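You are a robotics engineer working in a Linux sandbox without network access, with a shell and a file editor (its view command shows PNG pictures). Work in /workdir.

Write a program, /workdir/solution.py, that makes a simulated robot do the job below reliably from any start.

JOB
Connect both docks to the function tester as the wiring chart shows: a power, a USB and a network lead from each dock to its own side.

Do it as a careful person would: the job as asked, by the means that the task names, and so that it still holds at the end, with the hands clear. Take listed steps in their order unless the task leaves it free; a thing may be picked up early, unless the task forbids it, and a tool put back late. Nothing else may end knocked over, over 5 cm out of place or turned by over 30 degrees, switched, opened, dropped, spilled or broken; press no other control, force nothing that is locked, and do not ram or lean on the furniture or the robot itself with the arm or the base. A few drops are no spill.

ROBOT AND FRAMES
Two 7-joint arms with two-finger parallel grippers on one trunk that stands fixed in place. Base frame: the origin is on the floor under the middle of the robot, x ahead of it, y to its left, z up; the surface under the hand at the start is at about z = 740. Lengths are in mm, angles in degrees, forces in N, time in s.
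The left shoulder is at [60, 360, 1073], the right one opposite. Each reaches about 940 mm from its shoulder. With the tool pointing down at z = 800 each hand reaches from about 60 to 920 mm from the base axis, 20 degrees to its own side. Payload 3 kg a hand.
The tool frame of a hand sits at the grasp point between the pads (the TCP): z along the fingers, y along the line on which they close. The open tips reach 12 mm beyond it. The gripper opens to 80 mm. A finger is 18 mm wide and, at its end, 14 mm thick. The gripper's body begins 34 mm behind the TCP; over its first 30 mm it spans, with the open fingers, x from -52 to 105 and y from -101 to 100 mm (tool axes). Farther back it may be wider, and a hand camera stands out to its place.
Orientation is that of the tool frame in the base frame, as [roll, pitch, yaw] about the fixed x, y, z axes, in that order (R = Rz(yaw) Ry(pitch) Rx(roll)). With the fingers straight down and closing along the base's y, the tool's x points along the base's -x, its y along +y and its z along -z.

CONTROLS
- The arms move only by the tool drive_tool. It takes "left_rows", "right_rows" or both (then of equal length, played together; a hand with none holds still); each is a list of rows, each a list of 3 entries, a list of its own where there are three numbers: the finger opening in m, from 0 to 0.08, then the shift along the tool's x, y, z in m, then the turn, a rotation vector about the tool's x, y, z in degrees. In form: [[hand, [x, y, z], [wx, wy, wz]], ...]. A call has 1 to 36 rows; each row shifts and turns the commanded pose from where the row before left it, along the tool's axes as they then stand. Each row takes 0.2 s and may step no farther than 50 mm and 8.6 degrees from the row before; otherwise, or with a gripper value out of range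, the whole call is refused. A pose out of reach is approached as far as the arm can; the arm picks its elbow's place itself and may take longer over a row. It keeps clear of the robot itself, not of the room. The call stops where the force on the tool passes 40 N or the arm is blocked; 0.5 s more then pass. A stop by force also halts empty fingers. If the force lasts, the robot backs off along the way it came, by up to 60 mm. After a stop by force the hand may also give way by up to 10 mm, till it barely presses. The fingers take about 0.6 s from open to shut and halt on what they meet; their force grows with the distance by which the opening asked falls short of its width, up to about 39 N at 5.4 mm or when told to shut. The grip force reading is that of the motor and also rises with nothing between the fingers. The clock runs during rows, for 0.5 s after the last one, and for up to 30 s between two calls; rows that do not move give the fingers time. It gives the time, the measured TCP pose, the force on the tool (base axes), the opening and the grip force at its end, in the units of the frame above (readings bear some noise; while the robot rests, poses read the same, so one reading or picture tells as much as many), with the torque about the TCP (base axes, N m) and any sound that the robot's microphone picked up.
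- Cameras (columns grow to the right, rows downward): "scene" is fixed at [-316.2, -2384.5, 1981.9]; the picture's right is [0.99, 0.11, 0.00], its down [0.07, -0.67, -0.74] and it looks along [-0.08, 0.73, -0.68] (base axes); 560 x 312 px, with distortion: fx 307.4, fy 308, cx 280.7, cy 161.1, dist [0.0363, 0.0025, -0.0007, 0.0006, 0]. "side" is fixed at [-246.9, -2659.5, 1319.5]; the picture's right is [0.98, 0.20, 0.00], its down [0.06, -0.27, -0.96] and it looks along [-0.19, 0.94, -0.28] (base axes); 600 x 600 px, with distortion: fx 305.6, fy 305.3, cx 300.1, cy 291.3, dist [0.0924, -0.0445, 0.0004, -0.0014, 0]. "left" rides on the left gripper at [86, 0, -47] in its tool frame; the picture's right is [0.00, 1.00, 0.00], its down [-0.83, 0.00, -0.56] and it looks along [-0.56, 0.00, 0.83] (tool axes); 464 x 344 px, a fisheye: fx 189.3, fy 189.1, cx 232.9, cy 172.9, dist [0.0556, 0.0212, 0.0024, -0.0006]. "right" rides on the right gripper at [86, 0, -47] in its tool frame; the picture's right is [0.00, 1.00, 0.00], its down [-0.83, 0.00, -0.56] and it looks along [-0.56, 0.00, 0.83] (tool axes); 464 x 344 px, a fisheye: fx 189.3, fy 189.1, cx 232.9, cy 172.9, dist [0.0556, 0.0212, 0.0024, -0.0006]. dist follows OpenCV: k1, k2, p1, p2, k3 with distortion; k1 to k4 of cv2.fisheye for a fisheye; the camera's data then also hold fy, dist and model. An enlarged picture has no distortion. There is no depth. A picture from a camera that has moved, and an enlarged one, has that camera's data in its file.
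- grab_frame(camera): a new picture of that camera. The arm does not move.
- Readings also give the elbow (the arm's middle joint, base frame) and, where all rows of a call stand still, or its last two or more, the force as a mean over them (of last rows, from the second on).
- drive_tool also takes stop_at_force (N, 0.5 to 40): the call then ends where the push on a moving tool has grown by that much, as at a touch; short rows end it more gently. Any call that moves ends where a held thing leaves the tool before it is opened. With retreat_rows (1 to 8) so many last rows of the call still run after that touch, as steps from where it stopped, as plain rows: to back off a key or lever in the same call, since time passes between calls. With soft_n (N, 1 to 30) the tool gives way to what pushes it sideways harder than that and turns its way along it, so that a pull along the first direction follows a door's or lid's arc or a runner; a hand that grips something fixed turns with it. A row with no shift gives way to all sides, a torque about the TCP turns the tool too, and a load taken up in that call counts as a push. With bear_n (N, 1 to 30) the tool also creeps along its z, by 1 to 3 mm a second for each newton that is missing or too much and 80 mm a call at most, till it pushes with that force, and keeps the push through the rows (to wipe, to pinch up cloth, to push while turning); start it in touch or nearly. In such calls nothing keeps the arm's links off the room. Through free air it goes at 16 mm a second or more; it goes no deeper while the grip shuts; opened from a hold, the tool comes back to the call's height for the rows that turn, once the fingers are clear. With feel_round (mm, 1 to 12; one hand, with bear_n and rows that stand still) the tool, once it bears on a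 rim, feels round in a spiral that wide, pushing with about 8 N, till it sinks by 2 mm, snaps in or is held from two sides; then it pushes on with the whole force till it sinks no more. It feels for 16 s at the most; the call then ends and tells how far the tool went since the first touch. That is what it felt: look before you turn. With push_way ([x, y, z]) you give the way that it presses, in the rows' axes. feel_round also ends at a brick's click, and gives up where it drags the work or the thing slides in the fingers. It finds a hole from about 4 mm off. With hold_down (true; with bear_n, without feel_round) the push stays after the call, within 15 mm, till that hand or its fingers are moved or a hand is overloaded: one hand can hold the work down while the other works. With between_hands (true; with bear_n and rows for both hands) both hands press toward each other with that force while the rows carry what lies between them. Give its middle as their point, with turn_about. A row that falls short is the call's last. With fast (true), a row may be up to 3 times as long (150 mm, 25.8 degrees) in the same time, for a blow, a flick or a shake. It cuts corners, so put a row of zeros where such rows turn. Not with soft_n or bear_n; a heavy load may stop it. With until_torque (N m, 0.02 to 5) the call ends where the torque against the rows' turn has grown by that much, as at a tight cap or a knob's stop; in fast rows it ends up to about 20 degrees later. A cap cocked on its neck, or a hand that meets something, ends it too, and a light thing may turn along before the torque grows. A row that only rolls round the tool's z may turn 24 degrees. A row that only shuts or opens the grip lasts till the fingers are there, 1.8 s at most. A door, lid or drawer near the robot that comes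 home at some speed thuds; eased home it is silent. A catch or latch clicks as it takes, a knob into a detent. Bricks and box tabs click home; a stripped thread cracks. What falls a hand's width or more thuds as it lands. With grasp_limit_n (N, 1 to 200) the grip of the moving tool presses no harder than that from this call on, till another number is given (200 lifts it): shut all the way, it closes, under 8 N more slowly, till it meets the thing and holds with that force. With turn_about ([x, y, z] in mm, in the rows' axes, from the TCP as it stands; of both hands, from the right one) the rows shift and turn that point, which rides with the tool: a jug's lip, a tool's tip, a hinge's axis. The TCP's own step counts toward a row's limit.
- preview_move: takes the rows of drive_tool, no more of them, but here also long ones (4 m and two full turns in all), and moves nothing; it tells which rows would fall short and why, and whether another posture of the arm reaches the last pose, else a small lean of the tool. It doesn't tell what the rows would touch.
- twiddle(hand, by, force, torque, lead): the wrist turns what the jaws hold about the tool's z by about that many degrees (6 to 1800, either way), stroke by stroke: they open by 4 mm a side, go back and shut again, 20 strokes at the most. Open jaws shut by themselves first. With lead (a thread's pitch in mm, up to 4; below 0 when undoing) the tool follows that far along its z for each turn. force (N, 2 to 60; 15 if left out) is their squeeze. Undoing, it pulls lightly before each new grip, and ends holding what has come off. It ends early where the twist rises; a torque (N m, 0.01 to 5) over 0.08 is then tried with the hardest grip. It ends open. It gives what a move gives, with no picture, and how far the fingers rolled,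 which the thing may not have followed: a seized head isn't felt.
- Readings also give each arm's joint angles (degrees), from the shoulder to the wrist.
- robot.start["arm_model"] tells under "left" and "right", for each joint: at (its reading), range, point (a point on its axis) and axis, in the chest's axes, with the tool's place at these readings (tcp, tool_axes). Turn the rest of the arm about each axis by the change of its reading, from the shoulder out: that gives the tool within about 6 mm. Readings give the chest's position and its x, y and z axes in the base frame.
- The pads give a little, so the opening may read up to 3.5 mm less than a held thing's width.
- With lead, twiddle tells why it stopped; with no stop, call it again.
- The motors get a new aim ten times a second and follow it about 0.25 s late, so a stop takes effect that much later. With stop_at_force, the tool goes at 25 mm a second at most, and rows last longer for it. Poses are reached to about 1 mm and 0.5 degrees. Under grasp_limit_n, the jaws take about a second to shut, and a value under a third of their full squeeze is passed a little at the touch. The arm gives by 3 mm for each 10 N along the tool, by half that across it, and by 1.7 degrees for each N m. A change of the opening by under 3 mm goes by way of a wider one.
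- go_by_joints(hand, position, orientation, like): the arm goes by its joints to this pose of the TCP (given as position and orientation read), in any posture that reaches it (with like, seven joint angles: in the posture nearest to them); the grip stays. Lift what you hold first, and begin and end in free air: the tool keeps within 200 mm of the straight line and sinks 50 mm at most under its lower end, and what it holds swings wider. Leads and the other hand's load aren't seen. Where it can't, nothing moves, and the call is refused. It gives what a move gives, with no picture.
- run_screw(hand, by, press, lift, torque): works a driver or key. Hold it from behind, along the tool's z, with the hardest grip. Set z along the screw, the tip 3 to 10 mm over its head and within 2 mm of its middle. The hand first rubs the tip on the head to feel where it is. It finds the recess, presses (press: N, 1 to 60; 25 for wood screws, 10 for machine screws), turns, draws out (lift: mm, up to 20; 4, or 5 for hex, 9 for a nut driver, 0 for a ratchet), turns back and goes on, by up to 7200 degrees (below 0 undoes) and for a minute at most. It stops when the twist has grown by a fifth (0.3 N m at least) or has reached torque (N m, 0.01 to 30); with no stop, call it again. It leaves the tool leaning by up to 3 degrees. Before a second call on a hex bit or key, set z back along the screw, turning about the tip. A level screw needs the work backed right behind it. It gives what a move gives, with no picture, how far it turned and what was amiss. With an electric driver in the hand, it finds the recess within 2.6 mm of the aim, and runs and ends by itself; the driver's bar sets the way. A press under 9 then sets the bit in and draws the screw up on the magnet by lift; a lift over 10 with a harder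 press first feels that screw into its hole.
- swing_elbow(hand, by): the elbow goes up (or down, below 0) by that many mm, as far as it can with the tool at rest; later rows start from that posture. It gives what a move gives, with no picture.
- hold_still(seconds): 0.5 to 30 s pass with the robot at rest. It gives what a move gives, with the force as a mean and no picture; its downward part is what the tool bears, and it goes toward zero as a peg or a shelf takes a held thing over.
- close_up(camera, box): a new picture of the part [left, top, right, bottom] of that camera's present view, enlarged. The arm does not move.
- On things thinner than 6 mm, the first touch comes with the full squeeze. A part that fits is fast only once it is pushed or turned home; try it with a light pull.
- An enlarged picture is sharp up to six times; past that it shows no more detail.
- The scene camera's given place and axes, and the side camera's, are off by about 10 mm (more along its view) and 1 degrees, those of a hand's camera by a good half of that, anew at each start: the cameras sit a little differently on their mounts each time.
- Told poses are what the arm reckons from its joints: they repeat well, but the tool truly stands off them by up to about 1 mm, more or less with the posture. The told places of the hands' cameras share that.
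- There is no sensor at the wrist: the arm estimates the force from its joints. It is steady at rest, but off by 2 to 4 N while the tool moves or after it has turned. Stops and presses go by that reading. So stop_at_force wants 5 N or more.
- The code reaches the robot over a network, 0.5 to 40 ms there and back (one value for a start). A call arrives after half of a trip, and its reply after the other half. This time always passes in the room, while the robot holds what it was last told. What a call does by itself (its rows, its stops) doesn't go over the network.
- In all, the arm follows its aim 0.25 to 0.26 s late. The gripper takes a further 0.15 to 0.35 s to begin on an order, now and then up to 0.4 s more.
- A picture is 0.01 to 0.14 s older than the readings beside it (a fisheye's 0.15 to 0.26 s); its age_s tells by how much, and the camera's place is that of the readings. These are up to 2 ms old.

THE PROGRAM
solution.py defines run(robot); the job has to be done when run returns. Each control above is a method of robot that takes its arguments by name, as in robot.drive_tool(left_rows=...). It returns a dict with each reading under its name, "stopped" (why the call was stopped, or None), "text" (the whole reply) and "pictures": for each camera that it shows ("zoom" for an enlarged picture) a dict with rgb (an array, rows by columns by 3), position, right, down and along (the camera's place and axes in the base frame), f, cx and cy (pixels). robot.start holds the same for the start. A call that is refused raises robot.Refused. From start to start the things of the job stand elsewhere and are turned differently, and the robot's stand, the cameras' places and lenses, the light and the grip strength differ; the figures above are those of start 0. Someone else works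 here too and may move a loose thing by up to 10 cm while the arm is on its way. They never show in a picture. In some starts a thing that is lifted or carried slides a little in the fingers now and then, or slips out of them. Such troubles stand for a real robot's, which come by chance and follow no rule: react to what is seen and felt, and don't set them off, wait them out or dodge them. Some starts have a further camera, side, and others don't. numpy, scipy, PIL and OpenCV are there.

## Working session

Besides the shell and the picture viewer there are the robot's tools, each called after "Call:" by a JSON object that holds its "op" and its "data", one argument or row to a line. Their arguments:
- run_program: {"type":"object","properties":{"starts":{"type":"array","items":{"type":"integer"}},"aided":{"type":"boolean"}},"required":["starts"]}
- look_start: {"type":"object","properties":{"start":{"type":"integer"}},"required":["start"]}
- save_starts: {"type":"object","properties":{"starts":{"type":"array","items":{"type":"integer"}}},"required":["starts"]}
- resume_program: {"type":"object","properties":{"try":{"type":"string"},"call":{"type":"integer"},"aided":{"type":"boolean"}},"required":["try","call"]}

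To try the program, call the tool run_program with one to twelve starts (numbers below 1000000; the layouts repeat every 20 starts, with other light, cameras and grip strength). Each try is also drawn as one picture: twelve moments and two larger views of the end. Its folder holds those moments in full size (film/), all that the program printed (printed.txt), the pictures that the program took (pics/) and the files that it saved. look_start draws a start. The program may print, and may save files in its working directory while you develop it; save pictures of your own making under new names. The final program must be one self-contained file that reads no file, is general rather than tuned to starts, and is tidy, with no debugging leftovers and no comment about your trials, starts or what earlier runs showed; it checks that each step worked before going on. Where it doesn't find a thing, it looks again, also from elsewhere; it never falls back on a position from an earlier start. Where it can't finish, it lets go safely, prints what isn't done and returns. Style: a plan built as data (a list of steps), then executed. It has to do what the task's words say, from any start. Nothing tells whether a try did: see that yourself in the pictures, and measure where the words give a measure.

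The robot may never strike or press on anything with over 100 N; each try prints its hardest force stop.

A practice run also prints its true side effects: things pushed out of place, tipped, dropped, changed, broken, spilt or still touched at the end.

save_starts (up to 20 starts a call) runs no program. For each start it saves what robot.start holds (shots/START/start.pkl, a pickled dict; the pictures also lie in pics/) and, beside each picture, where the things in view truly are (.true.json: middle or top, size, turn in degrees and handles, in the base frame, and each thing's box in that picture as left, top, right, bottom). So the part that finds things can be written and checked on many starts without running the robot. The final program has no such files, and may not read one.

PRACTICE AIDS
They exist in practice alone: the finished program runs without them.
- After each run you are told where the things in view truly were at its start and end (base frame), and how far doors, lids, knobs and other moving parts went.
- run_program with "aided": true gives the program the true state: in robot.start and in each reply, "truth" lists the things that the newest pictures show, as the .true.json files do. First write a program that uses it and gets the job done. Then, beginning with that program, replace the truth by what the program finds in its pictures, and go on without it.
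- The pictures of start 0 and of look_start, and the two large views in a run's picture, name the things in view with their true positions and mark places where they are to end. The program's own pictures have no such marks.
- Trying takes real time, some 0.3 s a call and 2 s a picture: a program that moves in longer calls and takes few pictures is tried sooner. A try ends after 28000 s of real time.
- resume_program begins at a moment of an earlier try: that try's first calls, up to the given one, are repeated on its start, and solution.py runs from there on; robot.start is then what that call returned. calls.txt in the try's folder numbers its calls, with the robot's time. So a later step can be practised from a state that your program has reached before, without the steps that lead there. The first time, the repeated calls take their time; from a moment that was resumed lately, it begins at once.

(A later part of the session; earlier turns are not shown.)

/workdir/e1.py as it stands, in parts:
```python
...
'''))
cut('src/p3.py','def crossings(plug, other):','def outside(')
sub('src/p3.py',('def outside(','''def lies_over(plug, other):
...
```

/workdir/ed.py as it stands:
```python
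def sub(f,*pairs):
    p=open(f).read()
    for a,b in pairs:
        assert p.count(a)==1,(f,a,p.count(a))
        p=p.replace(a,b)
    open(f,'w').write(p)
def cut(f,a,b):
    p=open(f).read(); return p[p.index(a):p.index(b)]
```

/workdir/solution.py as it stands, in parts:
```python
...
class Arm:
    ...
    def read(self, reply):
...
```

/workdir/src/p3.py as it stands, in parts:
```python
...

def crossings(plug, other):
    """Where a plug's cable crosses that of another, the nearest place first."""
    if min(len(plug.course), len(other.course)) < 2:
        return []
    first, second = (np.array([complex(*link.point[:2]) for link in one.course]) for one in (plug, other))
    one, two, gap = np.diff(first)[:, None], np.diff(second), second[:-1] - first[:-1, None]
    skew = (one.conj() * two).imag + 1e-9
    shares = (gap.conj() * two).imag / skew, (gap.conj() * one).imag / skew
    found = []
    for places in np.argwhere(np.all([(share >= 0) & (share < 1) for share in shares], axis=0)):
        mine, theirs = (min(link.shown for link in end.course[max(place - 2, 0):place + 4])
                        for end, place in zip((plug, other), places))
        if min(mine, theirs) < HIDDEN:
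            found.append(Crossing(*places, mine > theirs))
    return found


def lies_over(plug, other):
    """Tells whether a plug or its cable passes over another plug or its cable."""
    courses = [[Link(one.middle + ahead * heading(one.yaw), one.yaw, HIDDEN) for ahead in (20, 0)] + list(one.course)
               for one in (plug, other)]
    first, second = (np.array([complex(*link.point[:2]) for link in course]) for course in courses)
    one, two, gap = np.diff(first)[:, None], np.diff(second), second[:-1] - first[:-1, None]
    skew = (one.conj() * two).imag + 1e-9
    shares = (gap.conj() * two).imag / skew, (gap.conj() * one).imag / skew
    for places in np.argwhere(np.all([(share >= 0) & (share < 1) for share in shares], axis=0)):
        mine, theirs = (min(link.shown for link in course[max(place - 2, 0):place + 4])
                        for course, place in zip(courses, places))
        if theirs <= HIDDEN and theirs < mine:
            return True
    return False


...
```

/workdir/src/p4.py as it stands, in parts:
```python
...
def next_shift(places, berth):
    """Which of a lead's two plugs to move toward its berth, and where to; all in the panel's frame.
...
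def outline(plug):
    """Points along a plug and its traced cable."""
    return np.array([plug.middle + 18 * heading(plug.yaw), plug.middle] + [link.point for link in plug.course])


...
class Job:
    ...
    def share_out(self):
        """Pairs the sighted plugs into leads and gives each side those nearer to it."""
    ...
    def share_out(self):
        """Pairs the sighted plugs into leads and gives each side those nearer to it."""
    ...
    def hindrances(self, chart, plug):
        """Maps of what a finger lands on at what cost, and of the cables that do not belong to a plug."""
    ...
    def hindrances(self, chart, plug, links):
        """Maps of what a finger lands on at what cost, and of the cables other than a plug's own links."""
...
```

```bash
cd /workdir && sed -n 1,500p src/p4.py
```

```text
# ---------------------------------------------------------------- leads on the mat

class Lead:
    """One side's lead of one kind, with its sockets and its loose plugs as they were last seen."""

    def __init__(self, hand, kind):
        self.hand, self.kind, self.side = hand, kind, SIDES[hand]
        self.sockets = [self.side * y for y in kind.sockets]
        self.empty = list(self.sockets)
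        self.plugs = []    # one for each empty socket; one that was not seen scores 0
        self.berth = None  # the lane in which it waits to be connected
        self.failed = []   # grasps that have led nowhere
        self.handled = 0   # how often it was reached for

    def __str__(self):
        return "%s %s lead" % (self.hand, self.kind.name)

    def unseen_plug(self, panel, y, x=-80):
        return Plug(self.kind, panel.point(x, y, self.kind.body[2] / 2 - SOCKET_HEIGHT), panel.yaw, 0.0)

    def covers(self, panel, plug):
        """How far a plug, with room for the fingers at its sides, reaches under the arc of this lead."""
        room = np.vstack([corners((-14, 6), 48, 0), (24, 0, 0)]) @ turn("z", plug.yaw).T
        x, y, _ = np.moveaxis(panel.local(plug.middle[..., None, :] + room), -1, 0)
        depth, across, half = x + self.kind.sag, abs(y - np.mean(self.sockets)), np.ptp(self.sockets) / 2
        slope = (half - 25) / (self.kind.sag - 65)
        return np.min([depth, half - across, (25 + slope * depth - across) / np.hypot(1, slope)], axis=0).max(-1)

    def misses(self, pose, opening):
        """How often much the same grasp has led nowhere."""
        return sum(np.linalg.norm(pose.position - old.pose.position) < 6 and abs(old.opening - opening) < 2
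                   for old in self.failed)

    def lies_on(self, other):
        return any(lies_over(mine, theirs) for mine in self.plugs for theirs in other.plugs)

    def blocks(self, panel, lane):
        x, y, _ = panel.local(np.vstack([outline(plug) for plug in self.plugs])).T
        return ((abs(y - lane.y) < 45) & (x < lane.x + 70) & (x > lane.x - LEG - 20)).any()


def crowding(first, second):
    """How much two plugs, each with the cable behind it, are in the way of gripping each other."""
    total = 0.0
    for one, other in ((first, second), (second, first)):
        along, across, _ = np.moveaxis((other.middle - one.middle) @ turn("z", one.yaw), -1, 0)
        total = total + np.maximum(0, 40 - np.hypot(along - np.clip(along, -130, 25), across))
    return total


def next_shift(places, berth):
    """Which of a lead's two plugs to move toward its berth, and where to; all in the panel's frame.

    One plug never gets far ahead of its mate or close to it, or the cable would kink.
    """
    errors, shifts = (berth - places) * (1, 1, 0), []
    for index, outward in ((0, -1), (1, 1)):
        lag = errors[1 - index]
        ahead = lag * 85 / max(np.linalg.norm(lag), 85)
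        ahead[1] = outward * max(outward * ahead[1], -10)
        gain = np.linalg.norm(errors[index]) - np.linalg.norm(lag - ahead)
        shifts.append((gain, index, berth[index] - lag + ahead))
    gain, index, wish = max(shifts, key=lambda shift: shift[0])
    return (index, wish) if gain > 12 and (abs(errors[:, :2]) > (22, 16)).any() else None


def places_across(panel, plug, other, crossing, others):
    """Where a plug can lie so that its cable no longer crosses that of another plug, the best place first."""
    side = -np.sign(wrapped(plug.course[crossing.mine].yaw - other.course[crossing.theirs].yaw))
    pivot = min(crossing.mine + 4, len(plug.course) - 1)
    length = plug.kind.body[0] / 2 + LINK * (pivot + 1)
    stations = [(link.point, link.yaw) for link in other.course[:crossing.theirs]]
    stations += [(other.middle + ahead * heading(other.yaw), other.yaw) for ahead in range(-15, 60, 5)]
    places = [Plug(plug.kind, np.array([*(point + side * gap * heading(yaw + 90))[:2], plug.middle[2]]), yaw, plug.score)
              for point, yaw in stations for gap in (26, 32, 38)]

    def cost(place):
        slack = length - np.linalg.norm(place.middle - plug.course[pivot].point)
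        return (max(slack / 50, -slack / 15) + max(0, panel.local(place.middle)[0] + 70) / 10
                + sum(crowding(place, one) / 20 + max(0, 48 - apart(place, one)) / 8 for one in others))

    return sorted(places, key=cost)


def pair_misfit(first, second):
    """How unlike two plugs lie to the two ends of a lead that is laid out in a U."""
    along, across, _ = (second.middle - first.middle) @ turn("z", first.yaw)
    return abs(along) + abs(abs(across) - SPAN) + abs(wrapped(first.yaw - second.yaw)) / 2


def outline(plug):
    """Points along a plug and its traced cable."""
    return np.array([plug.middle + 18 * heading(plug.yaw), plug.middle] + [link.point for link in plug.course])


def pair_misfit(first, second):
    """How unlike two plugs look to the ends of one lead, whose traced halves meet or leave the mat side by side."""
    return apart(first, second) / 4 + min(np.linalg.norm(outline(one) - outline(other)[-1], axis=1).min()
                                          for one, other in ((first, second), (second, first)))


def apart(first, second):
    return np.linalg.norm((first.middle - second.middle)[:2])


def merged(plugs):
    """The best sighting of each plug."""
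    kept = []
    for plug in sorted(plugs, key=lambda plug: -min(plug.score, 1.3) - len(plug.course) / 500):
        if all(other.kind is not plug.kind or apart(plug, other) > 16 for other in kept):
            kept.append(plug)
    return kept


def matched(known, ranges, seen):
    """For each known plug the sighting within its range that fits it best, or None."""
    costs = np.ones((len(known), len(seen) + len(known)))
    for (row, old), (column, new) in product(enumerate(known), enumerate(seen)):
        ruled_out = old.kind is not new.kind or apart(old, new) > ranges[row]
        costs[row, column] = apart(old, new) / 500 + 3 * max(0, 1.15 - new.score) + 9 * ruled_out
    return [seen[column] if column < len(seen) else None for column in linear_sum_assignment(costs)[1]]


# ---------------------------------------------------------------- the job

# Views of the sockets for calibration: y aimed at, half width shown, distance, yaw, elevation, tilt, roll.
SURVEY_VIEWS = ((140, 135, 260, 0, 38, 15, 0), (140, 135, 220, 25, 35, 15, 0), (140, 135, 220, -25, 35, 15, 0),
                (140, 135, 220, 0, 35, 15, 20), (140, 135, 220, 0, 35, 15, -20), (140, 135, 210, 0, 50, -10, 0),
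                (70, 55, 170, 0, 28, 20, 0), (220, 55, 170, 0, 28, 20, 0))

# Places of the camera over an arm's own half of the mat (x, y, height); the first two cover most of it.
LOOKOUTS = ((-190, 60, 290), (-190, 280, 290), (-40, 340, 290), (-130, 170, 250), (-130, -60, 290), (-200, 380, 250))

# Tilt and roll that the hand may have when it grips the middle of a cable.
LEANS = ((0, 0), (14, 0), (-14, 0), (0, -10), (0, 10), (28, 0), (-28, 0))


class Job:
    """The actions of the plan; each takes an arm and a lead, and raises Trouble where it fails."""

    def __init__(self, robot):
        self.arms = {hand: Arm(robot, hand) for hand in SIDES}
        self.leads = [Lead(hand, kind) for hand in ("right", "left") for kind in KINDS.values()]
        self.panel = None
        self.active = None   # the arm that is at work; the other is parked
        self.sightings = []  # the loose plugs on the whole mat, while nothing has moved since they were seen

    def seated(self):
        return {y: lead.kind for lead in self.leads for y in lead.sockets if y not in lead.empty}

    def connected(self):
        return [lead for lead in self.leads if not lead.empty]

    # ------------------------------------------------------------ moving about

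    def room(self, arm, pose, opening):
        """The gap between the hand at a pose and the fixtures or the seated plugs."""
        plugs = [((-kind.body[0] - 6, 0), (y - kind.body[1] / 2, y + kind.body[1] / 2), SOCKET_HEIGHT + kind.body[2] / 2)
                 for y, kind in self.seated().items()]
        return clearance(arm.panel, FIXTURES + plugs, pose, opening)

    def is_clear(self, arm, poses, opening, margin=1.0):
        way = [poses[0]] + [pose for leg in zip(poses, poses[1:]) for pose in waypoints(*leg, 12.0, 6.0)]
        return all(self.room(arm, pose, opening) > margin for pose in way)

    def fly(self, arm, pose):
        """Takes the empty hand to a pose, above the height of the devices."""
        floor = (self.panel.mat_z if self.panel else BENCH_Z) + 150
        way = [shifted(end, (floor - end.position[2]) * UP) for end in (arm.aim, pose) if end.position[2] < floor - 5]
        arm.travel(*way, pose)

    def park(self, arm, _):
        middle = self.panel.origin[1] if self.panel else 0.0
        self.fly(arm, Pose(np.array([390.0, middle + 330 * arm.side, 1420.0]), tool_axes()))

    def take(self, hand):
        """The arm of one side, with the other one out of its way."""
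        if self.active is not self.arms[hand]:
            self.park(next(arm for arm in self.arms.values() if arm.hand != hand), None)
            self.active = self.arms[hand]
        return self.active

    def look_from(self, arm, poses, points):
        """An enlarged picture of some points from the first of the poses that the arm reaches, or None."""
        for pose in poses:
            if arm.reaches(pose):
                self.fly(arm, pose)
                arm.settle()
                return arm.look_at(points)
        return None

    def down_at(self, spot, rotation):
        """The pose over a spot where the fingertips are just clear of the mat, by both arms' measure."""
        mat_z = np.mean([arm.panel.mat_z for arm in self.arms.values()])
        return Pose(np.array([*spot[:2], mat_z + abs(rotation[2]) @ (9, 0, 12) + 0.7]), rotation)

    def lower(self, arm, spot):
        """Lets the fingertips down to the mat, or to just above whatever they meet."""
        goal = self.down_at(spot, arm.aim.rotation).position
        if (arm.slide(goal + 16 * UP, step=5, stop_at_force=9)
                or arm.slide(goal, step=1.5, rest=1, stop_at_force=6)):
            arm.slide(np.array([*spot[:2], arm.pose.position[2] + 0.7]), rest=1)

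    def let_go(self, arm):
        """Lays down whatever the hand holds and lifts the hand clear of the leads."""
        if not all(arm.panel for arm in self.arms.values()):
            return
        x, y, z = arm.panel.local(arm.pose.position)
        if arm.is_loaded() and z > TIP + 8 - SOCKET_HEIGHT:
            if x > -60 and abs(y) < 320:
                arm.slide(arm.panel.point(-60, y, z), step=5, stop_at_force=15)
            self.lower(arm, arm.aim.position)
        if arm.opening == 0:
            arm.grip(min(arm.width + 8, 40.0))
        rise = arm.panel.mat_z + 100 - arm.aim.position[2]
        if rise > 0:
            arm.slide(arm.aim.position + rise * UP, step=8, stop_at_force=20)

    # ------------------------------------------------------------ looking

    def survey(self, arm, _):
        """Finds the sockets and measures how the arm's camera sits."""
        rough = self.panel or self.search_panel(arm)
        arm.chain.elbow_room = rough.origin[1] + WALL - 135 if arm.side > 0 else 520.0
        views = []
        for y, half, distance, yaw, elevation, tilt, roll in SURVEY_VIEWS:
            middle = rough.point(0, arm.side * y)
            pose = aimed(middle, distance, rough.yaw + arm.side * yaw, elevation, tilt, arm.side * roll)
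            if arm.reaches(pose):
                arm.travel(pose)
                arm.settle()
                views.append(arm.look_at(middle + corners([0], 2 * half, 40) @ rough.axes.T))
        arm.mount, arm.panel = calibrate(views, rough, arm.side)
        self.panel = arm.panel
        arm.grip(30.0)

    def search_panel(self, arm):
        for x, y, z, tilt in ((420, 60, 960, 18), (460, 150, 980, 15), (400, 0, 1020, 12)):
            arm.travel(Pose(np.array([x, arm.side * y, z], float), tool_axes(0, tilt)))
            arm.settle()
            try:
                return locate_panel(arm.look())
            except Trouble:
                continue
        raise Trouble("the sockets were not found")

    def overviews(self, arm, lookouts):
        """Yields a chart of what is in sight from one lookout after the other."""
        for x, y, height in lookouts:
            spot = arm.panel.point(x, arm.side * y, height)
            middle = arm.panel.point(x + 60, arm.side * y, -SOCKET_HEIGHT)
            view = self.look_from(arm, [aimed(spot, 0, arm.panel.yaw, 90, tilt) for tilt in (-8, -16)],
                                  middle + corners((-150, 150), 300, 0) @ arm.panel.axes.T)
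            if view:
                yield Chart(arm.panel, view, middle, 220)

    def loose_plugs(self, chart):
        return [plug for kind in KINDS.values() for plug in chart.plugs(kind, [
            chart.panel.point(x, y) for y, other in self.seated().items() if other is kind for x in (-10, -30)])]

    def take_stock(self, arm, _):
        """Notes where the plugs lie on the arm's half of the mat."""
        for _, chart in zip(range(3), self.overviews(arm, LOOKOUTS)):
            self.sightings = merged(self.sightings + [plug for plug in self.loose_plugs(chart) if plug.score > 0.95])

    def share_out(self):
        """Pairs the sighted plugs into leads and gives each side those nearer to it."""
        for kind in KINDS.values():
            plugs, groups = [plug for plug in self.sightings if plug.kind is kind][:4], []
            while len(plugs) > 1:
                pair = min(combinations(plugs, 2), key=lambda pair: pair_misfit(*pair))
                if pair_misfit(*pair) > 60:
                    break
                groups.append(list(pair))
                plugs = [plug for plug in plugs if plug is not pair[0] and plug is not pair[1]]
            groups = (groups + [[plug] for plug in plugs if plug.score > SURE])[:2]
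            for lead in [lead for lead in self.leads if lead.kind is kind]:
                outward = [lead.side * self.panel.local(group[0].middle)[1] for group in groups]
                mine = groups[np.argmax(outward)] if len(groups) == 2 or sum(outward) > 0 else []
                lead.plugs = (mine + [plug._replace(score=0.0) for plug in mine]
                              + [lead.unseen_plug(self.panel, y) for y in lead.sockets])[:2]
                note("stock", lead, brief(self.panel, lead.plugs))

    def share_out(self):
        """Pairs the sighted plugs into leads and gives each side those nearer to it."""
        for kind in KINDS.values():
            plugs = [plug for plug in self.sightings if plug.kind is kind][:4]
            groups = min(([list(order[:2]), list(order[2:])] for order in permutations(plugs)),
                         key=lambda groups: sum(pair_misfit(*group) for group in groups if len(group) == 2))
            groups = [group for group in groups if group]
            for lead in [lead for lead in self.leads if lead.kind is kind]:
                outward = [lead.side * self.panel.local(group[0].middle)[1] for group in groups]
                mine = groups[np.argmax(outward)] if len(groups) == 2 or sum(outward) > 0 else []
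                lead.plugs = (mine + [plug._replace(score=0.0, course=()) for plug in mine]
                              + [lead.unseen_plug(self.panel, y) for y in lead.sockets])[:2]
                note("stock", lead, brief(self.panel, lead.plugs))

    def ranked(self, lead):
        """The places of a lead's loose plugs in the panel's frame; it sorts them from right to left."""
        lead.plugs.sort(key=lambda plug: self.panel.local(plug.middle)[1])
        return self.panel.local(np.array([plug.middle for plug in lead.plugs]))

    def look_round(self, arm, lead):
        """Looks over the mat till a lead's loose plugs are in sight, and notes where they lie; returns the last chart."""
        x, y, _ = self.ranked(lead).mean(0)
        slots = [(other, index) for other in self.leads for index in range(len(other.plugs))]
        known, seen = [other.plugs[index] for other, index in slots], []
        lookout = (np.clip(x - 90, -200, -110), np.clip(arm.side * y, 0, 320), 290)
        chart = None
        for chart in self.overviews(arm, (lookout,) + LOOKOUTS):
            seen = merged(seen + self.loose_plugs(chart))
            now = matched(known, [500 if other is lead else 130 for other, _ in slots], seen)
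            for (other, index), old, new in zip(slots, known, now):
                other.plugs[index] = new or (old._replace(score=0.0) if other is lead else old)
            if all(plug.score > SURE for plug in lead.plugs):
                break
        note("==", lead, lead.empty, brief(arm.panel, lead.plugs))
        if chart is None or not any(plug.score for plug in lead.plugs):
            raise Trouble("no loose plug of the %s was found" % lead)
        return chart

    def examine(self, arm, lead, index):
        """Takes a close look at a plug from above; returns a chart of what lies round it."""
        plug = lead.plugs[index]
        middle = plug.middle - 30 * heading(plug.yaw)
        view = self.look_from(arm, [aimed(plug.middle, 225, arm.panel.yaw, elevation, tilt) for elevation, tilt
                                    in ((82, -15), (72, -5), (88, -25), (65, 5))], middle + corners((-80, 80), 160, 0))
        if view is None:
            raise Trouble("the plug lies out of reach")
        chart = Chart(arm.panel, view, middle, 110)
        alike = [other for other in self.loose_plugs(chart) if other.kind is plug.kind]
        same = min((other for other in alike if apart(plug, other) < 20),
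                   key=lambda other: apart(plug, other) - 30 * other.score, default=None)
        if same is None:
            raise Trouble("the plug is no longer where it was")
        fitted = fit_plug(chart, same, [other for other in alike if other is not same and other.score > 0.95])
        lead.plugs[index] = fitted
        return chart

    # ------------------------------------------------------------ picking up and laying down

    def hindrances(self, chart, plug):
        """Maps of what a finger lands on at what cost, and of the cables that do not belong to a plug."""
        body = chart.covered_by(plug, 2.0)
        cables = chart.cables * ~body
        under = 6 * cables + 60 * chart.covered_by(plug, 0.0)
        for other in self.loose_plugs(chart):
            if other.score > 1 and apart(plug, other) > 8:
                under += 60 * chart.covered_by(other, 1.0)
        for link in plug.course[:24]:
            cables[np.linalg.norm((chart.points - link.point)[..., :2], axis=-1) < 6] *= link.shown < HIDDEN
        for y, kind in self.seated().items():  # near its socket a cable hangs in the air; a finger would unplug it
            hanging = chart.tints[kind.name] * cables * (np.hypot(chart.x + 30, chart.y - y) < 55)
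            under += 200 * cv2.dilate(np.float32(hanging > 0.6), np.ones((5, 5)))
        return under, cables

    def hindrances(self, chart, plug, links):
        """Maps of what a finger lands on at what cost, and of the cables other than a plug's own links."""
        cables = chart.cables * ~chart.covered_by(plug, 2.0)
        under = 6 * cables + 60 * chart.covered_by(plug, 0.0)
        for other in self.loose_plugs(chart):
            if other.score > 1 and apart(plug, other) > 8:
                under += 60 * chart.covered_by(other, 1.0)
        reach = np.where(chart.tints[plug.kind.name] < chart.cables, 3.5, 6.0)
        for link in links:
            cables[np.linalg.norm((chart.points - link.point)[..., :2], axis=-1) < reach] *= link.shown < HIDDEN
        for y, kind in self.seated().items():  # near its socket a cable hangs in the air; a finger would unplug it
            hanging = chart.tints[kind.name] * cables * (np.hypot(chart.x + 30, chart.y - y) < 55)
            under += 200 * cv2.dilate(np.float32(hanging > 0.6), np.ones((5, 5)))
        return under, cables

    def best_grasp(self, arm, lead, chart, plug, for_plugging):
        """The reachable grasp with the least in the way of the fingers, or None."""
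        course, width = plug.course[:22], plug.kind.body[1]
        under, foreign = self.hindrances(chart, plug, plug.course[:24])
        holds = [(abs(back - HOLD_BACK) / 2, plug.middle - back * heading(plug.yaw), plug.yaw, width)
                 for back in (HOLD_BACK, HOLD_BACK + 3)]
        swings, tilts = (0, 8, 16, 24), (TILT,)
        if not for_plugging:
            misses = sum(old.thickness != CABLE for old in lead.failed)
            holds = [(misses + extra, holds[0][1], plug.yaw + 180 * extra, width) for extra in (0, 1)]
            on_top = all(link.shown > HIDDEN for link in course)
            for number, (point, yaw, _) in list(enumerate(course))[2::2]:
                in_arc = any(arc.covers(self.panel, Plug(plug.kind, point, yaw, 0)) > 0 for arc in self.connected())
                holds += [(2 + number / 8 + in_arc, point, yaw, CABLE)] * (on_top or not in_arc)
            swings, tilts = (0, 12, 24, 36, 48, 60), (0, 20, -12, -24)
        grasps = []
        for (cost, spot, yaw, thickness), swing, slack in product(holds, np.union1d(swings, np.negative(swings)), (12, 8, 4.5)):
            opening = slack + (thickness + 18 * np.sin(np.radians(abs(swing)))) / np.cos(np.radians(swing))
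            gap, weight = (1, 80) if thickness == CABLE else (thickness / 2 + 2, 60 if self.seated() else 20)
            cost += (abs(swing) / 16 + (12 - slack) / 15
                     + chart.beside(under, spot, yaw + swing, opening / 2, opening / 2 + 16)
                     + chart.beside(foreign, spot, yaw + swing, gap, opening / 2) * weight)
            for tilt in tilts if opening < 75 else ():
                pose = self.down_at(spot, tool_axes(yaw + swing, tilt))
                grasps.append(Grasp(cost + abs(tilt - tilts[0]) / 20 + lead.misses(pose, opening), pose, opening, thickness))
        for grasp in sorted(grasps, key=lambda grasp: grasp.cost):
            above = shifted(grasp.pose, 55 * UP)
            if grasp.cost > (4 if for_plugging else 7 + lead.handled / 2):
                break
            if (self.room(arm, grasp.pose, grasp.opening) > 2.5
                    and self.is_clear(arm, [grasp.pose, above], grasp.opening, 2.5)
                    and self.is_clear(arm, [above, shifted(above, 80 * UP)], grasp.opening, 5)
                    and arm.reaches(grasp.pose, above)):
                return grasp
        return None

    def seize(self, arm, lead, grasp):
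        lead.failed.append(grasp)
        arm.grip(grasp.opening)
        self.fly(arm, shifted(grasp.pose, 55 * UP))
        self.lower(arm, grasp.pose.position)
        arm.grip(0.0)
        note("  grasp: cost %.1f open %.0f yaw %.0f z %.1f width %.1f" % (grasp.cost, grasp.opening, tool_yaw(grasp.pose.rotation), arm.pose.position[2] - grasp.pose.position[2], arm.width))
        if not arm.holds(grasp.thickness):
            raise Trouble("the fingers shut to %.1f mm instead of %.0f mm" % (arm.width, grasp.thickness))

    def pick_up(self, arm, lead, index, grasp):
        self.seize(arm, lead, grasp)
        plug = lead.plugs[index]
        swing = wrapped(2 * (tool_yaw(grasp.pose.rotation) - plug.yaw)) / 2  # the shutting jaws have turned it
        middle = grasp.pose.position + turn("z", swing) @ (plug.middle - grasp.pose.position)
        lead.plugs[index] = plug._replace(middle=middle, yaw=plug.yaw + swing)

    def carry(self, arm, goal):
        """Lifts what the hand holds and takes it to a pose, by a way that keeps the hand off the devices."""
        start = arm.aim
        for rise, retreat in ((55, 0), (85, 0), (55, 40), (85, 60), (130, 0), (130, 80)):
            lifted = shifted(start, max(self.down_at(*start).position[2] + rise - start.position[2], 0) * UP)
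            turned = Pose(lifted.position - retreat * arm.panel.inward, goal.rotation)
            over = shifted(goal, (lifted.position[2] - goal.position[2]) * UP)
            way = [lifted] + [turned] * (retreat > 0) + [over] * (rise > 100) + [goal]
            if self.is_clear(arm, way, arm.width, 9) and arm.reaches(*way):
                break
        else:
            raise Trouble("there is no clear way to carry the plug")
        if arm.slide(lifted.position, step=5, stop_at_force=10) and arm.is_loaded():
            raise Trouble("the lead is caught")
        if arm.is_loaded():
            arm.travel(*way[1:])
        if not arm.is_loaded():
            raise Trouble("the lead slipped from the fingers")

    def is_handy(self, arm, middle):
        """Tells whether a plug that lies there and points at the panel can be picked up for plugging in."""
        pose = self.down_at(middle - 10 * arm.panel.inward, tool_axes(arm.panel.yaw, TILT))
        return self.room(arm, pose, 30) > 4 and arm.reaches(pose)

    def places_near(self, lead, index, wish):
        """Yields open places where a plug can be picked up for plugging in, those nearest to a wished place first."""
        arm, plug = self.arms[lead.hand], lead.plugs[index]
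        askew = wrapped(plug.yaw - self.panel.yaw)
        x, y = (grid.ravel() for grid in np.meshgrid(wish[0] + np.arange(-120, 121, 8), wish[1] + np.arange(-96, 97, 8)))
        grid = Plug(plug.kind, self.panel.point(x, y, plug.middle[2] - self.panel.origin[2]),
                    plug.yaw - np.clip(askew, -80, 80), plug.score)
        costs = np.hypot(x - wish[0], y - wish[1]) / 20
        costs += sum(np.maximum(0, arc.covers(self.panel, grid) + 10) / 5 for arc in self.connected())
        costs += sum(crowding(grid, one) / 20 for other in self.leads for one in other.plugs if one is not plug)
        anchor = outline(plug)[:MIDDLE - 6][-1]  # a cable that is pushed toward it kinks
        costs += np.maximum(0, np.linalg.norm(plug.middle - anchor) - np.linalg.norm(grid.middle - anchor, axis=1) - 15) / 20
        allowed = (x > -215) & (x < -45)
        if len(lead.plugs) == 2:
            own, mate = self.panel.local(np.array([plug.middle, lead.plugs[1 - index].middle]))[:, 1]
            allowed &= (y - mate) * np.sign(own - mate) > 25
        for socket in set(lead.sockets) - set(lead.empty):
            allowed &= (np.hypot(x + 30, y - socket) < 250) & ((y - socket) * np.sign(lead.empty[0] - socket) > -20)
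        for middle in grid.middle[allowed][np.argsort(costs[allowed])]:
            if self.is_handy(arm, middle):
                yield grid._replace(middle=middle)

    def lay_down(self, arm, lead, index, grasp, places):
        """Lays a held plug down at the first of the places that the hand can get to."""
        plug = lead.plugs[index]
        for place in places:
            spin = turn("z", place.yaw - plug.yaw)
            goal = Pose(place.middle + spin @ (grasp.pose.position - plug.middle), spin @ grasp.pose.rotation)
            above = shifted(goal, 55 * UP)
            if self.room(arm, goal, 30) > 4 and arm.panel.local(goal.position)[0] > -270 and arm.reaches(goal, above):
                note("  lay down at", brief(arm.panel, [place]))
                self.carry(arm, above)
                lead.plugs[index] = place
                return self.let_go(arm)
        raise Trouble("there is no open place for the plug")

    def move_plug(self, arm, lead, choices):
        """Moves a plug over the mat, by its body or else by its cable; choices are (index, chart, wished place)."""
        grasps = [(self.best_grasp(arm, lead, chart, lead.plugs[index], False), index, wish) for index, chart, wish in choices]
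        grasp, index, wish = min(grasps, key=lambda choice: choice[0].cost if choice[0] else np.inf)
        if grasp is None:
            raise Trouble("the %s cannot be gripped safely" % lead)
        x, y, _ = arm.panel.local(lead.plugs[index].middle)
        note("  move", lead, brief(arm.panel, [lead.plugs[index]]), "by", grasp.thickness, "at", np.linalg.norm((grasp.pose.position - lead.plugs[index].middle)[:2]).round())
        self.pick_up(arm, lead, index, grasp)
        if grasp.thickness == CABLE and x > -60 and abs(y) < 280:  # out from under the sockets
            arm.slide(arm.aim.position - 25 * arm.panel.inward + 8 * UP, step=5, stop_at_force=8)
        self.lay_down(arm, lead, index, grasp, self.places_near(lead, index, wish))
        lead.failed.clear()

    # ------------------------------------------------------------ sorting the leads out
```

```bash
cd /workdir && sed -n 500,906p src/p4.py
```

```text
    # ------------------------------------------------------------ sorting the leads out

    def next_swap(self):
        """Where two leads are hooked into each other: the upper plug at their first crossing, or None."""
        swaps = []
        for lead, other in permutations(self.leads, 2):
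            if lead.lies_on(other) and other.lies_on(lead):
                for index, plug in enumerate(lead.plugs):
                    met = [(crossing, end) for end in other.plugs for crossing in crossings(plug, end)]
                    crossing, end = min(met, key=lambda pair: 3 * pair[0].mine + pair[0].theirs, default=(None, None))
                    if crossing and crossing.on_top:
                        swaps.append((crossing.mine + crossing.theirs, lead, index, end, crossing))
        return min(swaps, key=lambda swap: swap[0])[1:] if swaps else None

    def unhook(self, *_):
        """Lifts plugs back over the cables they cross, till no lead is hooked into another."""
        for _ in range(6):
            swap = self.next_swap()
            if swap is None:
                return
            lead, index, end, crossing = swap
            others = [plug for other in self.leads for plug in other.plugs if plug is not lead.plugs[index]]
            note("unhook", lead, crossing)
            self.shift(self.take(lead.hand), lead, index, None,
                       places_across(self.panel, lead.plugs[index], end, crossing, others))

    def shift(self, arm, lead, index, wish, places=None):
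        """Moves one plug and looks at what came of it."""
        try:
            self.move_plug(arm, lead, [(index, self.examine(arm, lead, index), wish)], places)
        finally:
            self.let_go(arm)
            self.look_round(arm, lead)

    def allot_berths(self):
        """Gives each side's leads three places side by side, and orders the leads for connecting.

        The middle one is connected first; no lead's arc then covers the plugs of another.
        """
        order = []
        for arm in (self.arms["right"], self.arms["left"]):
            inner, between, outer = sorted((lead for lead in self.leads if lead.hand == arm.hand),
                                           key=lambda lead: arm.side * self.ranked(lead)[:, 1].mean())
            beyond = between.kind.sockets[1] + 60
            for lead, low, high in ((between, (-140, 136), (-80, 154)), (outer, (-150, beyond), (-120, beyond + 12)),
                                    (inner, (-190, 50), (-160, 56))):
                x, y = np.clip(self.ranked(lead).mean(0)[:2] * (1, arm.side), low, high) * (1, arm.side)
                while x < -70 and not all(self.is_handy(arm, self.panel.point(x, y + half)) for half in (-SPAN / 2, SPAN / 2)):
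                    x += 5
                lead.berth = np.array([(x, y - SPAN / 2, 0), (x, y + SPAN / 2, 0)])
                order.append(lead)
                note("berth", lead, round(x), round(y))
        self.leads = order

    def astray(self):
        """The leads that are not in their berths; first those that lie on top and whose berth is free."""
        def hindrance(lead):
            slots = [Plug(lead.kind, self.panel.point(*place), self.panel.yaw, 0) for place in lead.berth]
            return sum(3 * other.lies_on(lead) + sum(crowding(*pair) for pair in product(slots, other.plugs)) / 60
                       for other in waiting if other is not lead) + 0.3 * (lead.hand != hand)

        waiting = [lead for lead in self.leads if next_shift(self.ranked(lead), lead.berth)]
        order, hand = [], self.active.hand
        while waiting:
            order.append(min(waiting, key=hindrance))
            waiting.remove(order[-1])
            hand = order[-1].hand
        return order

    def lay_out(self, arm, lead):
        """Brings a lead to its berth, one plug at a time."""
        self.look_round(arm, lead)
        for _ in range(6):
            shift = next_shift(self.ranked(lead), lead.berth)
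            place = shift and next(self.places_near(lead, *shift), None)
            if not place or apart(place, lead.plugs[shift[0]]) < 12:
                return
            self.shift(arm, lead, *shift)

    # ------------------------------------------------------------ sorting the leads out

    def allot_berths(self):
        """Gives each side's leads three lanes side by side, and orders the leads for connecting.

        The middle one is connected first; no lead's arc then covers the plugs of another.
        """
        order = []
        for arm in (self.arms["right"], self.arms["left"]):
            inner, between, outer = sorted((lead for lead in self.leads if lead.hand == arm.hand),
                                           key=lambda lead: arm.side * self.ranked(lead)[:, 1].mean())
            for lead, x, y in ((between, -100, 154), (outer, -100, between.kind.sockets[1] + 68), (inner, -155, 54)):
                while x < -60 and not all(self.is_handy(arm, self.panel.point(x - 8, arm.side * y + half))
                                          for half in (-SPAN / 2, SPAN / 2)):
                    x += 5
                lead.berth = Lane(x, arm.side * y)
                order.append(lead)
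                note("berth", lead, lead.berth)
        self.leads = order

    def is_laid_out(self, lead):
        """Tells whether a lead lies straight in its berth."""
        places, (x, y) = self.ranked(lead), lead.berth
        return all(-45 < place[0] - x < 25 and self.is_handy(self.arms[lead.hand], plug.middle)
                   and abs(self.panel.local(outline(plug)[:24])[:, 1] - y - half).max() < 22
                   for plug, place, half in zip(lead.plugs, places, (-SPAN / 2, SPAN / 2)))

    def next_lead(self):
        """Which lead to move now and the lanes for it, best first; None when all are in their berths.

        A lead on top goes first, and waits in a spare lane if others are in its berth.
        """
        astray, moves = [lead for lead in self.leads if lead.handled < 6 and not self.is_laid_out(lead)], []
        for lead in self.leads:
            others = [other for other in self.leads if other is not lead]
            waiting = [other for other in astray if other is not lead]
            lanes = [(6 * any(other.blocks(self.panel, lead.berth) for other in others), lead.berth)] * (lead in astray)
            if any(lead.lies_on(other) or lead.blocks(self.panel, other.berth) for other in waiting):
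                spare = [Lane(x, lead.side * y) for y in range(55, 400 + 30 * lead.side, 20) for x in (-100, -50, 0)
                         if y > 330 or x < -60]
                lanes += [(2 + abs(lane.y) / 1000, lane) for lane in spare
                          if not any(other.blocks(self.panel, lane) for other in others)
                          and all(abs(lane.y - other.berth.y) > 84 for other in waiting)]
            if lanes and lead.handled < 6:
                effort = 4 * any(other.lies_on(lead) for other in others) + lead.handled + (lead.hand != self.active.hand) / 3
                moves.append((effort + min(lanes)[0], lead, [lane for _, lane in sorted(lanes)]))
        return min(moves, key=lambda move: move[0])[1:] if moves else None

    def middle_grips(self, lead, chart):
        """Places near the middle of a cable where it can be gripped alone: cost, link, opening; the best first."""
        grips, front = [], np.mean([plug.middle for plug in lead.plugs], axis=0)
        for plug in lead.plugs:
            under, foreign = self.hindrances(chart, plug, plug.course[MIDDLE - 12:])
            for (number, link), opening in product(list(enumerate(plug.course))[MIDDLE - 6:MIDDLE + 1], (18, 13, 9)):
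                askew = abs(np.cos(np.radians(link.yaw - bearing(front - link.point))))
                if min(near.shown for near in plug.course[number - 2:number + 3]) > HIDDEN and len(plug.course) > number + 3:
                    grips.append(((MIDDLE - number) / 3 + (18 - opening) / 10 + 20 * max(0, askew - 0.75)
                                  + chart.beside(under, link.point, link.yaw, opening / 2, opening / 2 + 16) * 6
                                  + chart.beside(foreign, link.point, link.yaw, 1, opening / 2) * 80
                                  + lead.misses(self.down_at(link.point, tool_axes()), opening), link, opening))
        return sorted((grip for grip in grips if grip[0] < 3 + lead.handled), key=lambda grip: grip[0])

    def hanging_way(self, lead, grip, lane):
        """The poses that lift a lead by its middle till it hangs free, and then lay it down taut in a lane."""
        ahead = (np.mean([plug.middle for plug in lead.plugs], axis=0) - grip.position) * (1, 1, 0)
        way = [shifted(grip, 200 * np.sin(angle) * UP + (1 - np.cos(angle)) * ahead) for angle in np.radians((15, 40, 65))]
        height = 320 if max(lane.x, *self.ranked(lead)[:, 0]) > -40 else 240
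        end = self.down_at(self.panel.point(lane.x - LEG, lane.y), turn("z", self.panel.yaw - bearing(ahead)) @ grip.rotation)
        drag = 40 if abs(lane.y) > 320 else np.clip(-55 - lane.x, 10, 40)
        way += [shifted(grip, ahead + height * UP), shifted(end, (HANG + drag) * self.panel.inward + height * UP)]
        return way + [shifted(end, HANG * np.cos(angle) * UP + (HANG * (1 - np.sin(angle)) + drag * (1 - angle / 1.5))
                              * self.panel.inward) for angle in np.radians((0, 17, 34, 51, 68, 84))]

    def best_lift(self, lead, chart, lanes):
        """The arm, the grasp, the lane and the way for moving a lead by its middle, or None."""
        arms = sorted(self.arms.values(), key=lambda arm: arm.hand != lead.hand)
        grips = self.middle_grips(lead, chart)[:4]
        for lane, (cost, link, opening), arm in product(lanes[:8], grips[::3], arms):
            yaws = sorted((link.yaw, link.yaw + 180), key=lambda yaw: arm.side * wrapped(yaw - self.panel.yaw))
            for (tilt, roll), yaw in product(LEANS, yaws):
                grip = self.down_at(link.point, tool_axes(yaw, tilt, roll))
                way = self.hanging_way(lead, grip, lane)
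                if (arm.reaches(way[-1], grip, shifted(grip, 55 * UP), *way[:-1])
                        and self.is_clear(arm, [grip] + way, opening, 8)):
                    return arm, Grasp(cost, grip, opening, CABLE), lane, way
        return None

    def draw_forward(self, arm, lead):
        """Pulls a lead ahead by its plugs, so that its middle comes onto the mat or out from among others."""
        places = self.ranked(lead)
        x = np.clip(places[:, 0].mean() + 45, -80, -50)
        y = places[:, 1].mean() + (x - places[:, 0].mean()) * np.mean([heading(plug.yaw)[1] for plug in lead.plugs])
        for index in np.argsort(places[:, 0]):
            self.move_plug(arm, lead, [(index, self.examine(arm, lead, index), (x, y + (index - 0.5) * SPAN))])
            self.look_round(arm, lead)
            self.ranked(lead)

    def lay_out(self, lead, lanes):
        """Moves a lead into one of the lanes, or at least nearer to being lifted."""
        lead.handled += 1
        lift = self.best_lift(lead, self.look_round(self.take(lead.hand), lead), lanes)
        if lift is None:
            return self.draw_forward(self.active, lead)
        arm, grasp, lane, way = lift
        note("  lift", lead, arm.hand, "at", arm.panel.local(grasp.pose.position)[:2].round(), "to", lane)
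        self.seize(self.take(arm.hand), lead, grasp)
        if arm.slide(way[0].position, step=5, stop_at_force=10) and arm.is_loaded():
            raise Trouble("the lead is caught")
        for pose in way[1:]:
            if not arm.is_loaded():
                raise Trouble("the lead slipped from the fingers")
            arm.travel(pose)
        lead.plugs = [lead.unseen_plug(self.panel, lane.y + half, lane.x) for half in (-SPAN / 2, SPAN / 2)]
        lead.failed.clear()
        self.let_go(arm)
        self.look_round(self.take(lead.hand), lead)

    def sort_out(self, *_):
        """Lays every lead out in its berth, and takes stock anew after whatever may have dragged other leads along."""
        while True:
            if self.sightings == []:
                for hand in sorted(SIDES, key=lambda hand: hand != self.active.hand):
                    self.take_stock(self.take(hand), None)
                self.share_out()
            move = self.next_lead()
            if move is None:
                return
            known, self.sightings = self.sightings, []
            covered = any(other.lies_on(move[0]) for other in self.leads if other is not move[0])
            note("lay out", move[0], move[1][:2], "covered" * covered)
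            self.lay_out(*move)
            if not covered:
                self.sightings = known

    # ------------------------------------------------------------ plugging in

    def home_pose(self, arm, kind, socket, height, pitch=0.0):
        """Where the hand is when a plug is seated that it holds with this height of the tip and this pitch."""
        tip = np.array([HOLD_BACK + kind.body[0] / 2 + kind.nose[0], 0.0, height])
        offset = arm.panel.axes @ turn("y", pitch) @ tip
        return Pose(arm.panel.point(kind.nose[0], socket) - offset, tool_axes(arm.panel.yaw, TILT - pitch))

    def line_up(self, arm, kind, socket, height):
        """Brings the held plug before its socket, measures how it sits in the fingers and returns the home pose."""
        home, inward, shots = self.home_pose(arm, kind, socket, height), arm.panel.inward, []
        for back, rise in ((45, 27), (24, 14), (15, 0)):
            pose = shifted(home, rise * UP - (kind.nose[0] + back) * inward)
            if not shots:
                self.carry(arm, pose)
            elif arm.slide(pose.position, step=5, rest=1, stop_at_force=12):
                raise Trouble("the way to the socket is blocked")
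            frame = arm.pose.position + (corners((-12, 20), 26, 30) + (height - 2) * UP) @ held_frame(arm.pose).T
            shots.append((arm.look_at(frame), arm.pose))
        if not arm.holds(kind.body[1]):
            raise Trouble("the plug has slipped in the fingers")
        height, pitch = measure_held(shots, kind, height) or (height, 0.0)
        for left_over in (2.0, 4.0, 6.0):
            home = self.home_pose(arm, kind, socket, height, pitch - np.clip(pitch, -left_over, left_over))
            if abs(pitch) < 12 and clearance(arm.panel, FIXTURES, home, kind.body[1]) > 1:
                return home
        raise Trouble("the plug sits askew in the fingers")

    def push_home(self, arm, kind, home):
        """Pushes the held plug into the socket, feeling for it if need be; tells whether it snapped in."""
        inward, snaps = arm.panel.inward, arm.snaps
        arm.slide(home.position - (kind.nose[0] + 5) * inward, home.rotation, step=3, rest=1, stop_at_force=10)
        arm.slide(home.position + 4 * inward, step=0.8, rest=1, stop_at_force=12)
        note("  push:", (arm.panel.local(arm.pose.position) - arm.panel.local(home.position)).round(1), arm.snaps > snaps, arm.force)
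        if arm.snaps == snaps:
            arm.bear(inward, 13, feel_round=4)
            note("  feel:", (arm.panel.local(arm.pose.position) - arm.panel.local(home.position)).round(1), arm.snaps > snaps, arm.force)
        if arm.snaps > snaps or (home.position - arm.pose.position) @ inward < kind.nose[0] - 3:
            arm.bear(inward, 17)
            note("  bear:", (arm.panel.local(arm.pose.position) - arm.panel.local(home.position)).round(1), arm.snaps > snaps, arm.force)
        return arm.snaps > snaps

    def release(self, arm, kind):
        """Takes the push off a seated plug, opens and lifts the hand away."""
        arm.slide(arm.pose.position - 0.3 * arm.panel.inward, rest=1)
        arm.grip(kind.body[1] + 5)
        arm.slide(arm.aim.position + 55 * UP - 12 * arm.panel.inward, step=8)

    def insert(self, arm, kind, socket):
        height = kind.body[2] / 2 - min(arm.pose.position[2] - arm.panel.mat_z, TIP + 6)
        for _ in range(2):
            if self.push_home(arm, kind, self.line_up(arm, kind, socket, height)):
                return
            arm.slide(arm.pose.position - 22 * arm.panel.inward, step=3)
        raise Trouble("the plug did not snap in")

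    def next_moves(self, lead):
        """Which plug may go into which socket now, best first; a plug never passes its mate, or the cable would kink."""
        places, sockets = self.ranked(lead)[:, 1], sorted(lead.empty)
        if len(sockets) == 1:
            return [(0, sockets[0])]
        passing = (sockets[0] - places[1], places[0] - sockets[1])
        indices = sorted((index for index in (0, 1) if lead.plugs[index].score), key=passing.__getitem__)
        return [(index, sockets[index]) for index in indices if index == indices[0] or passing[index] < -30]

    def plug_in(self, arm, lead):
        """Plugs one end of a lead in, or moves it to where it can be picked up for that."""
        kind, awkward = lead.kind, []
        for index, socket in self.next_moves(lead):
            chart = self.examine(arm, lead, index)
            plug = lead.plugs[index]
            x, y, _ = self.panel.local(plug.middle)
            wish = (np.clip(x, -170, -115), y + np.clip(socket - y, -30, 30))
            tries = sum(np.linalg.norm(old.pose.position - plug.middle) < 30 for old in lead.failed)
            grasp = self.best_grasp(arm, lead, chart, plug, True) if tries < 2 else None
            note(" plug", brief(arm.panel, [plug]), "->", socket, grasp and round(grasp.cost, 1))
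            if grasp:
                break
            awkward.append((index, chart, wish))
        else:
            return self.move_plug(arm, lead, awkward)
        self.pick_up(arm, lead, index, grasp)
        try:
            self.insert(arm, kind, socket)
        except Trouble:
            if arm.is_loaded():
                self.lay_down(arm, lead, index, grasp, self.places_near(lead, index, wish))
            raise
        lead.empty.remove(socket)
        lead.plugs.pop(index)
        lead.failed.clear()
        self.release(arm, kind)

    def connect(self, arm, lead):
        """Plugs both ends of a lead in; before that it moves any lead away that has strayed under its arc."""
        while lead.empty:
            lead.handled += 1
            if lead.handled > 28:
                raise Trouble("no way was found to plug it in")
            self.look_round(arm, lead)
            strays = [other for other in self.leads if other is not lead and len(other.empty) == 2
                      and any(lead.covers(self.panel, plug) > 6 for plug in other.plugs)]
            strays = [other for other in strays if other.handled < 8]
            if strays and len(lead.empty) == 2:
                self.lay_out(strays[0], [strays[0].berth])
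            else:
                self.plug_in(arm, lead)
            self.take(lead.hand)

    # ------------------------------------------------------------ checking

    def reseat(self, arm, kind, socket, gap):
        """Grips a plug in its socket and pushes it home; tells whether there was one."""
        hold = shifted(self.home_pose(arm, kind, socket, kind.body[2] / 2 - TIP - 1), -gap * arm.panel.inward)
        arm.grip(kind.body[1] + 6)
        self.fly(arm, shifted(hold, 45 * UP - 10 * arm.panel.inward))
        arm.slide(hold.position, step=3, rest=1, stop_at_force=8)
        arm.grip(0.0)
        there = arm.holds(kind.body[1])
        if there:
            arm.slide(hold.position + (gap + 3) * arm.panel.inward, step=0.8, rest=1, stop_at_force=12)
            arm.bear(arm.panel.inward, 17)
        self.release(arm, kind)
        return there

    def inspect(self, arm, _):
        """Looks at every plug of one side from above, and puts right what has come loose."""
        leads, gaps = [lead for lead in self.leads if lead.hand == arm.hand], {}
        for y in KINDS["USB"].sockets:
            middle = arm.panel.point(-8, arm.side * y)
            view = self.look_from(arm, [aimed(middle, 205, arm.panel.yaw, elevation, tilt) for elevation, tilt
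                                        in ((90, -12), (90, 0), (86, 4), (84, 8))],
                                  middle + corners((-80, 10), 110, 0) @ arm.panel.axes.T)
            if view is None:
                raise Trouble("the sockets cannot be seen from above")
            gaps.update({socket: seating_gap(view, arm.panel, kind, socket)
                         for socket, kind in self.seated().items() if abs(socket - arm.side * y) < 40})
        note("inspect", gaps)
        loose = [socket for socket, gap in gaps.items() if gap is None or gap > 0.8]
        if not loose and not any(lead.empty for lead in leads):
            return
        for lead in leads:
            for socket in set(loose) & set(lead.sockets):
                if not self.reseat(arm, lead.kind, socket, min(gaps[socket] or 0.0, lead.kind.nose[0])):
                    lead.empty.append(socket)
                    lead.plugs.append(lead.unseen_plug(arm.panel, socket))
            self.connect(arm, lead)
        raise Trouble("not every plug was seen in its seat")


# ---------------------------------------------------------------- the plan

def survey_plan():
    return [Step(action, hand, None, 3) for hand in SIDES for action in ("survey", "take_stock")]


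def wiring_plan(job):
    plan = [Step("sort_out", job.active.hand, None, 20)]
    for hand in ("right", "left"):
        plan += [Step("connect", hand, lead, 12) for lead in job.leads if lead.hand == hand]
        plan += [Step("inspect", hand, None, 5)]
    return plan + [Step("inspect", "right", None, 5), Step("park", "right", None, 3)]


def execute(job, plan):
    """Carries out the steps, letting go safely after each failed try; returns the steps that never worked."""
    undone = []
    for step in plan:
        for _ in range(step.tries):
            try:
                getattr(job, step.action)(job.take(step.hand), step.lead)
                break
            except Trouble as trouble:
                print("%s %s: %s" % (step.action, step.lead or step.hand, trouble))
            try:
                job.let_go(job.active)
            except Trouble as trouble:
                print("letting go: %s" % trouble)
        else:
            undone.append(step)
    return undone


def run(robot):
    job = Job(robot)
    note_job(job)
    undone = execute(job, survey_plan())
    if all(arm.panel for arm in job.arms.values()):
        job.share_out()
        job.allot_berths()
        undone = execute(job, wiring_plan(job))
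    remarks = ["the %s is not plugged in" % lead for lead in job.leads if lead.empty]
    remarks += ["%s %s" % (step.action, step.hand) for step in undone if step.lead is None]
    print("Not done: " + "; ".join(remarks) if remarks else "All six leads are plugged in.")
```

```bash
cd /workdir && cp -r src src_v6a && cat > e2.py <<'EOF'
from ed import *
f='src/p3.py'
sub(f,(cut(f,'def crossings(','def lies_over('),''))
f='src/p4.py'
p=open(f).read()
def drop(p,a,b,start=0):
    i=p.index(a,start); j=p.index(b,i+len(a)); return p[:i]+p[j:]
p=drop(p,'def next_shift(','def outline(')
p=drop(p,'    def share_out(self):','    def share_out(self):')
p=drop(p,'    def hindrances(self, chart, plug):','    def hindrances(self, chart, plug, links):')
h='    # ------------------------------------------------------------ sorting the leads out'
p=drop(p,h,h)
open(f,'w').write(p)
EOF
python3 e2.py && sh build.sh && grep -n "def " src/p4.py | awk '{print $3}' | cut -d'(' -f1 | sort | uniq -d; python3 -m pyflakes solution.py 2>&1 | head; wc -l solution.py; cat t23.py; cat lh.sh; cat pics.py
```

```text
__init__
second):
python3.13: No module named pyflakes
1419 solution.py
from t19 import *
for run in sys.argv[1:]:
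    job,charts=stock(run); job.active=job.arms['right']; job.allot_berths()
    print(run,[tuple(int(v) for v in l.berth) for l in job.leads])
    moved=set()
    for k in range(16):
        m=job.next_lead()
        if not m: break
        l,lanes=m; l.handled+=1; t0=time.time()
        cov=any(o.lies_on(l) for o in job.leads if o is not l)
        if l in moved: c=charts[0]; job.hindrances=lambda *a:(0*c.cables,0*c.cables)
        else:
            mid=outline(l.plugs[0])[:MIDDLE].mean(0); c=min(charts,key=lambda c:np.linalg.norm(c.view.origin-mid)); job.__dict__.pop('hindrances',None)
        lift=job.best_lift(l,c,lanes); job.active=job.arms[l.hand]
        if lift: lane=lift[2]; s='%s%s %.1f/%d y%d'%(lift[0].hand[0],tuple(int(v) for v in lane),lift[1].cost,lift[1].opening,tool_yaw(lift[1].pose.rotation)); yaw=0
        else: p=job.ranked(l); lane=Lane(np.clip(p[:,0].mean()+45,-80,-50),p[:,1].mean()); s='PULL(%d,%d)%s'%(*p.mean(0)[:2],'' if not job.middle_grips(l,c) else ' unreachable')
        print('  |',l.hand[0]+l.kind.name[0]+'*'*cov,s,'%.0fs'%(time.time()-t0),end='')
        P=job.panel; l.plugs=[]; moved.add(l)
        for sg in (-1,1):
            pts=[(lane.x-23-5*i,lane.y+sg*29,0) for i in range(23)]+[(lane.x-135-29*np.sin(a),lane.y+sg*29*np.cos(a),-sg*np.degrees(a)) for a in np.linspace(0,np.pi,19)]
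            l.plugs.append(Plug(l.kind,P.point(lane.x,lane.y+sg*29,-30),0,1.4,[Link(P.point(x,y,-30),-w,1) for x,y,w in pts]))
    print()
sh lg.sh $1 ${2:-130} | grep -v "held:\|push:\|feel:\|^stock\|^calib" | sed 's/ lead//; s/np.int64//g; s/\.0\([],:]\)/\1/g; s/\[-*[0-9. -]*\] True \[.*\]/ok/' | tr '\n' '|' | sed 's/|  grasp:/ G/g; s/|  bear://g; s/|  lay down at/ L/g' | tr '|' '\n'
"""python3 pics.py RUN cols scale call... : montage of the zoom pictures taken at those calls (a-b for ranges)"""
import sys, glob, os, json, cv2, numpy as np
from montage import montage
def table(run):
    D = glob.glob('runs/%s' % run)[0]
    calls = [int(l.split()[1]) for l in open(D + '/log.txt') if l.startswith('    pic')]
    files = sorted(glob.glob(D + '/pics/*_zoom.png'), key=lambda f: int(os.path.basename(f).split('_')[0]))
    return dict(zip(calls, files[len(files) - len(calls):]))
def picture(f):
    p = json.load(open(f[:-4] + '.json'))
    p = {k: (np.array(v) if isinstance(v, list) else v) for k, v in p.items()}
    p['rgb'] = cv2.imread(f)[..., ::-1].copy()
    return p
if __name__ == '__main__':
    T = table(sys.argv[1]); want = []
    for a in sys.argv[4:]:
        lo, hi = (a.split('-') * 2)[:2] if '-' in a else (a, a)
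        want += [c for c in T if int(lo) <= c <= int(hi)]
    ims = []
    for c in want:
        im = cv2.imread(T[c]); s = float(sys.argv[3]) * 448 / max(im.shape[:2])
        ims.append(cv2.resize(im, None, fx=s, fy=s, interpolation=cv2.INTER_AREA if s < 1 else cv2.INTER_CUBIC))
    montage(ims, 'v/a.png', int(sys.argv[2]), 1, [str(c) for c in want])
```

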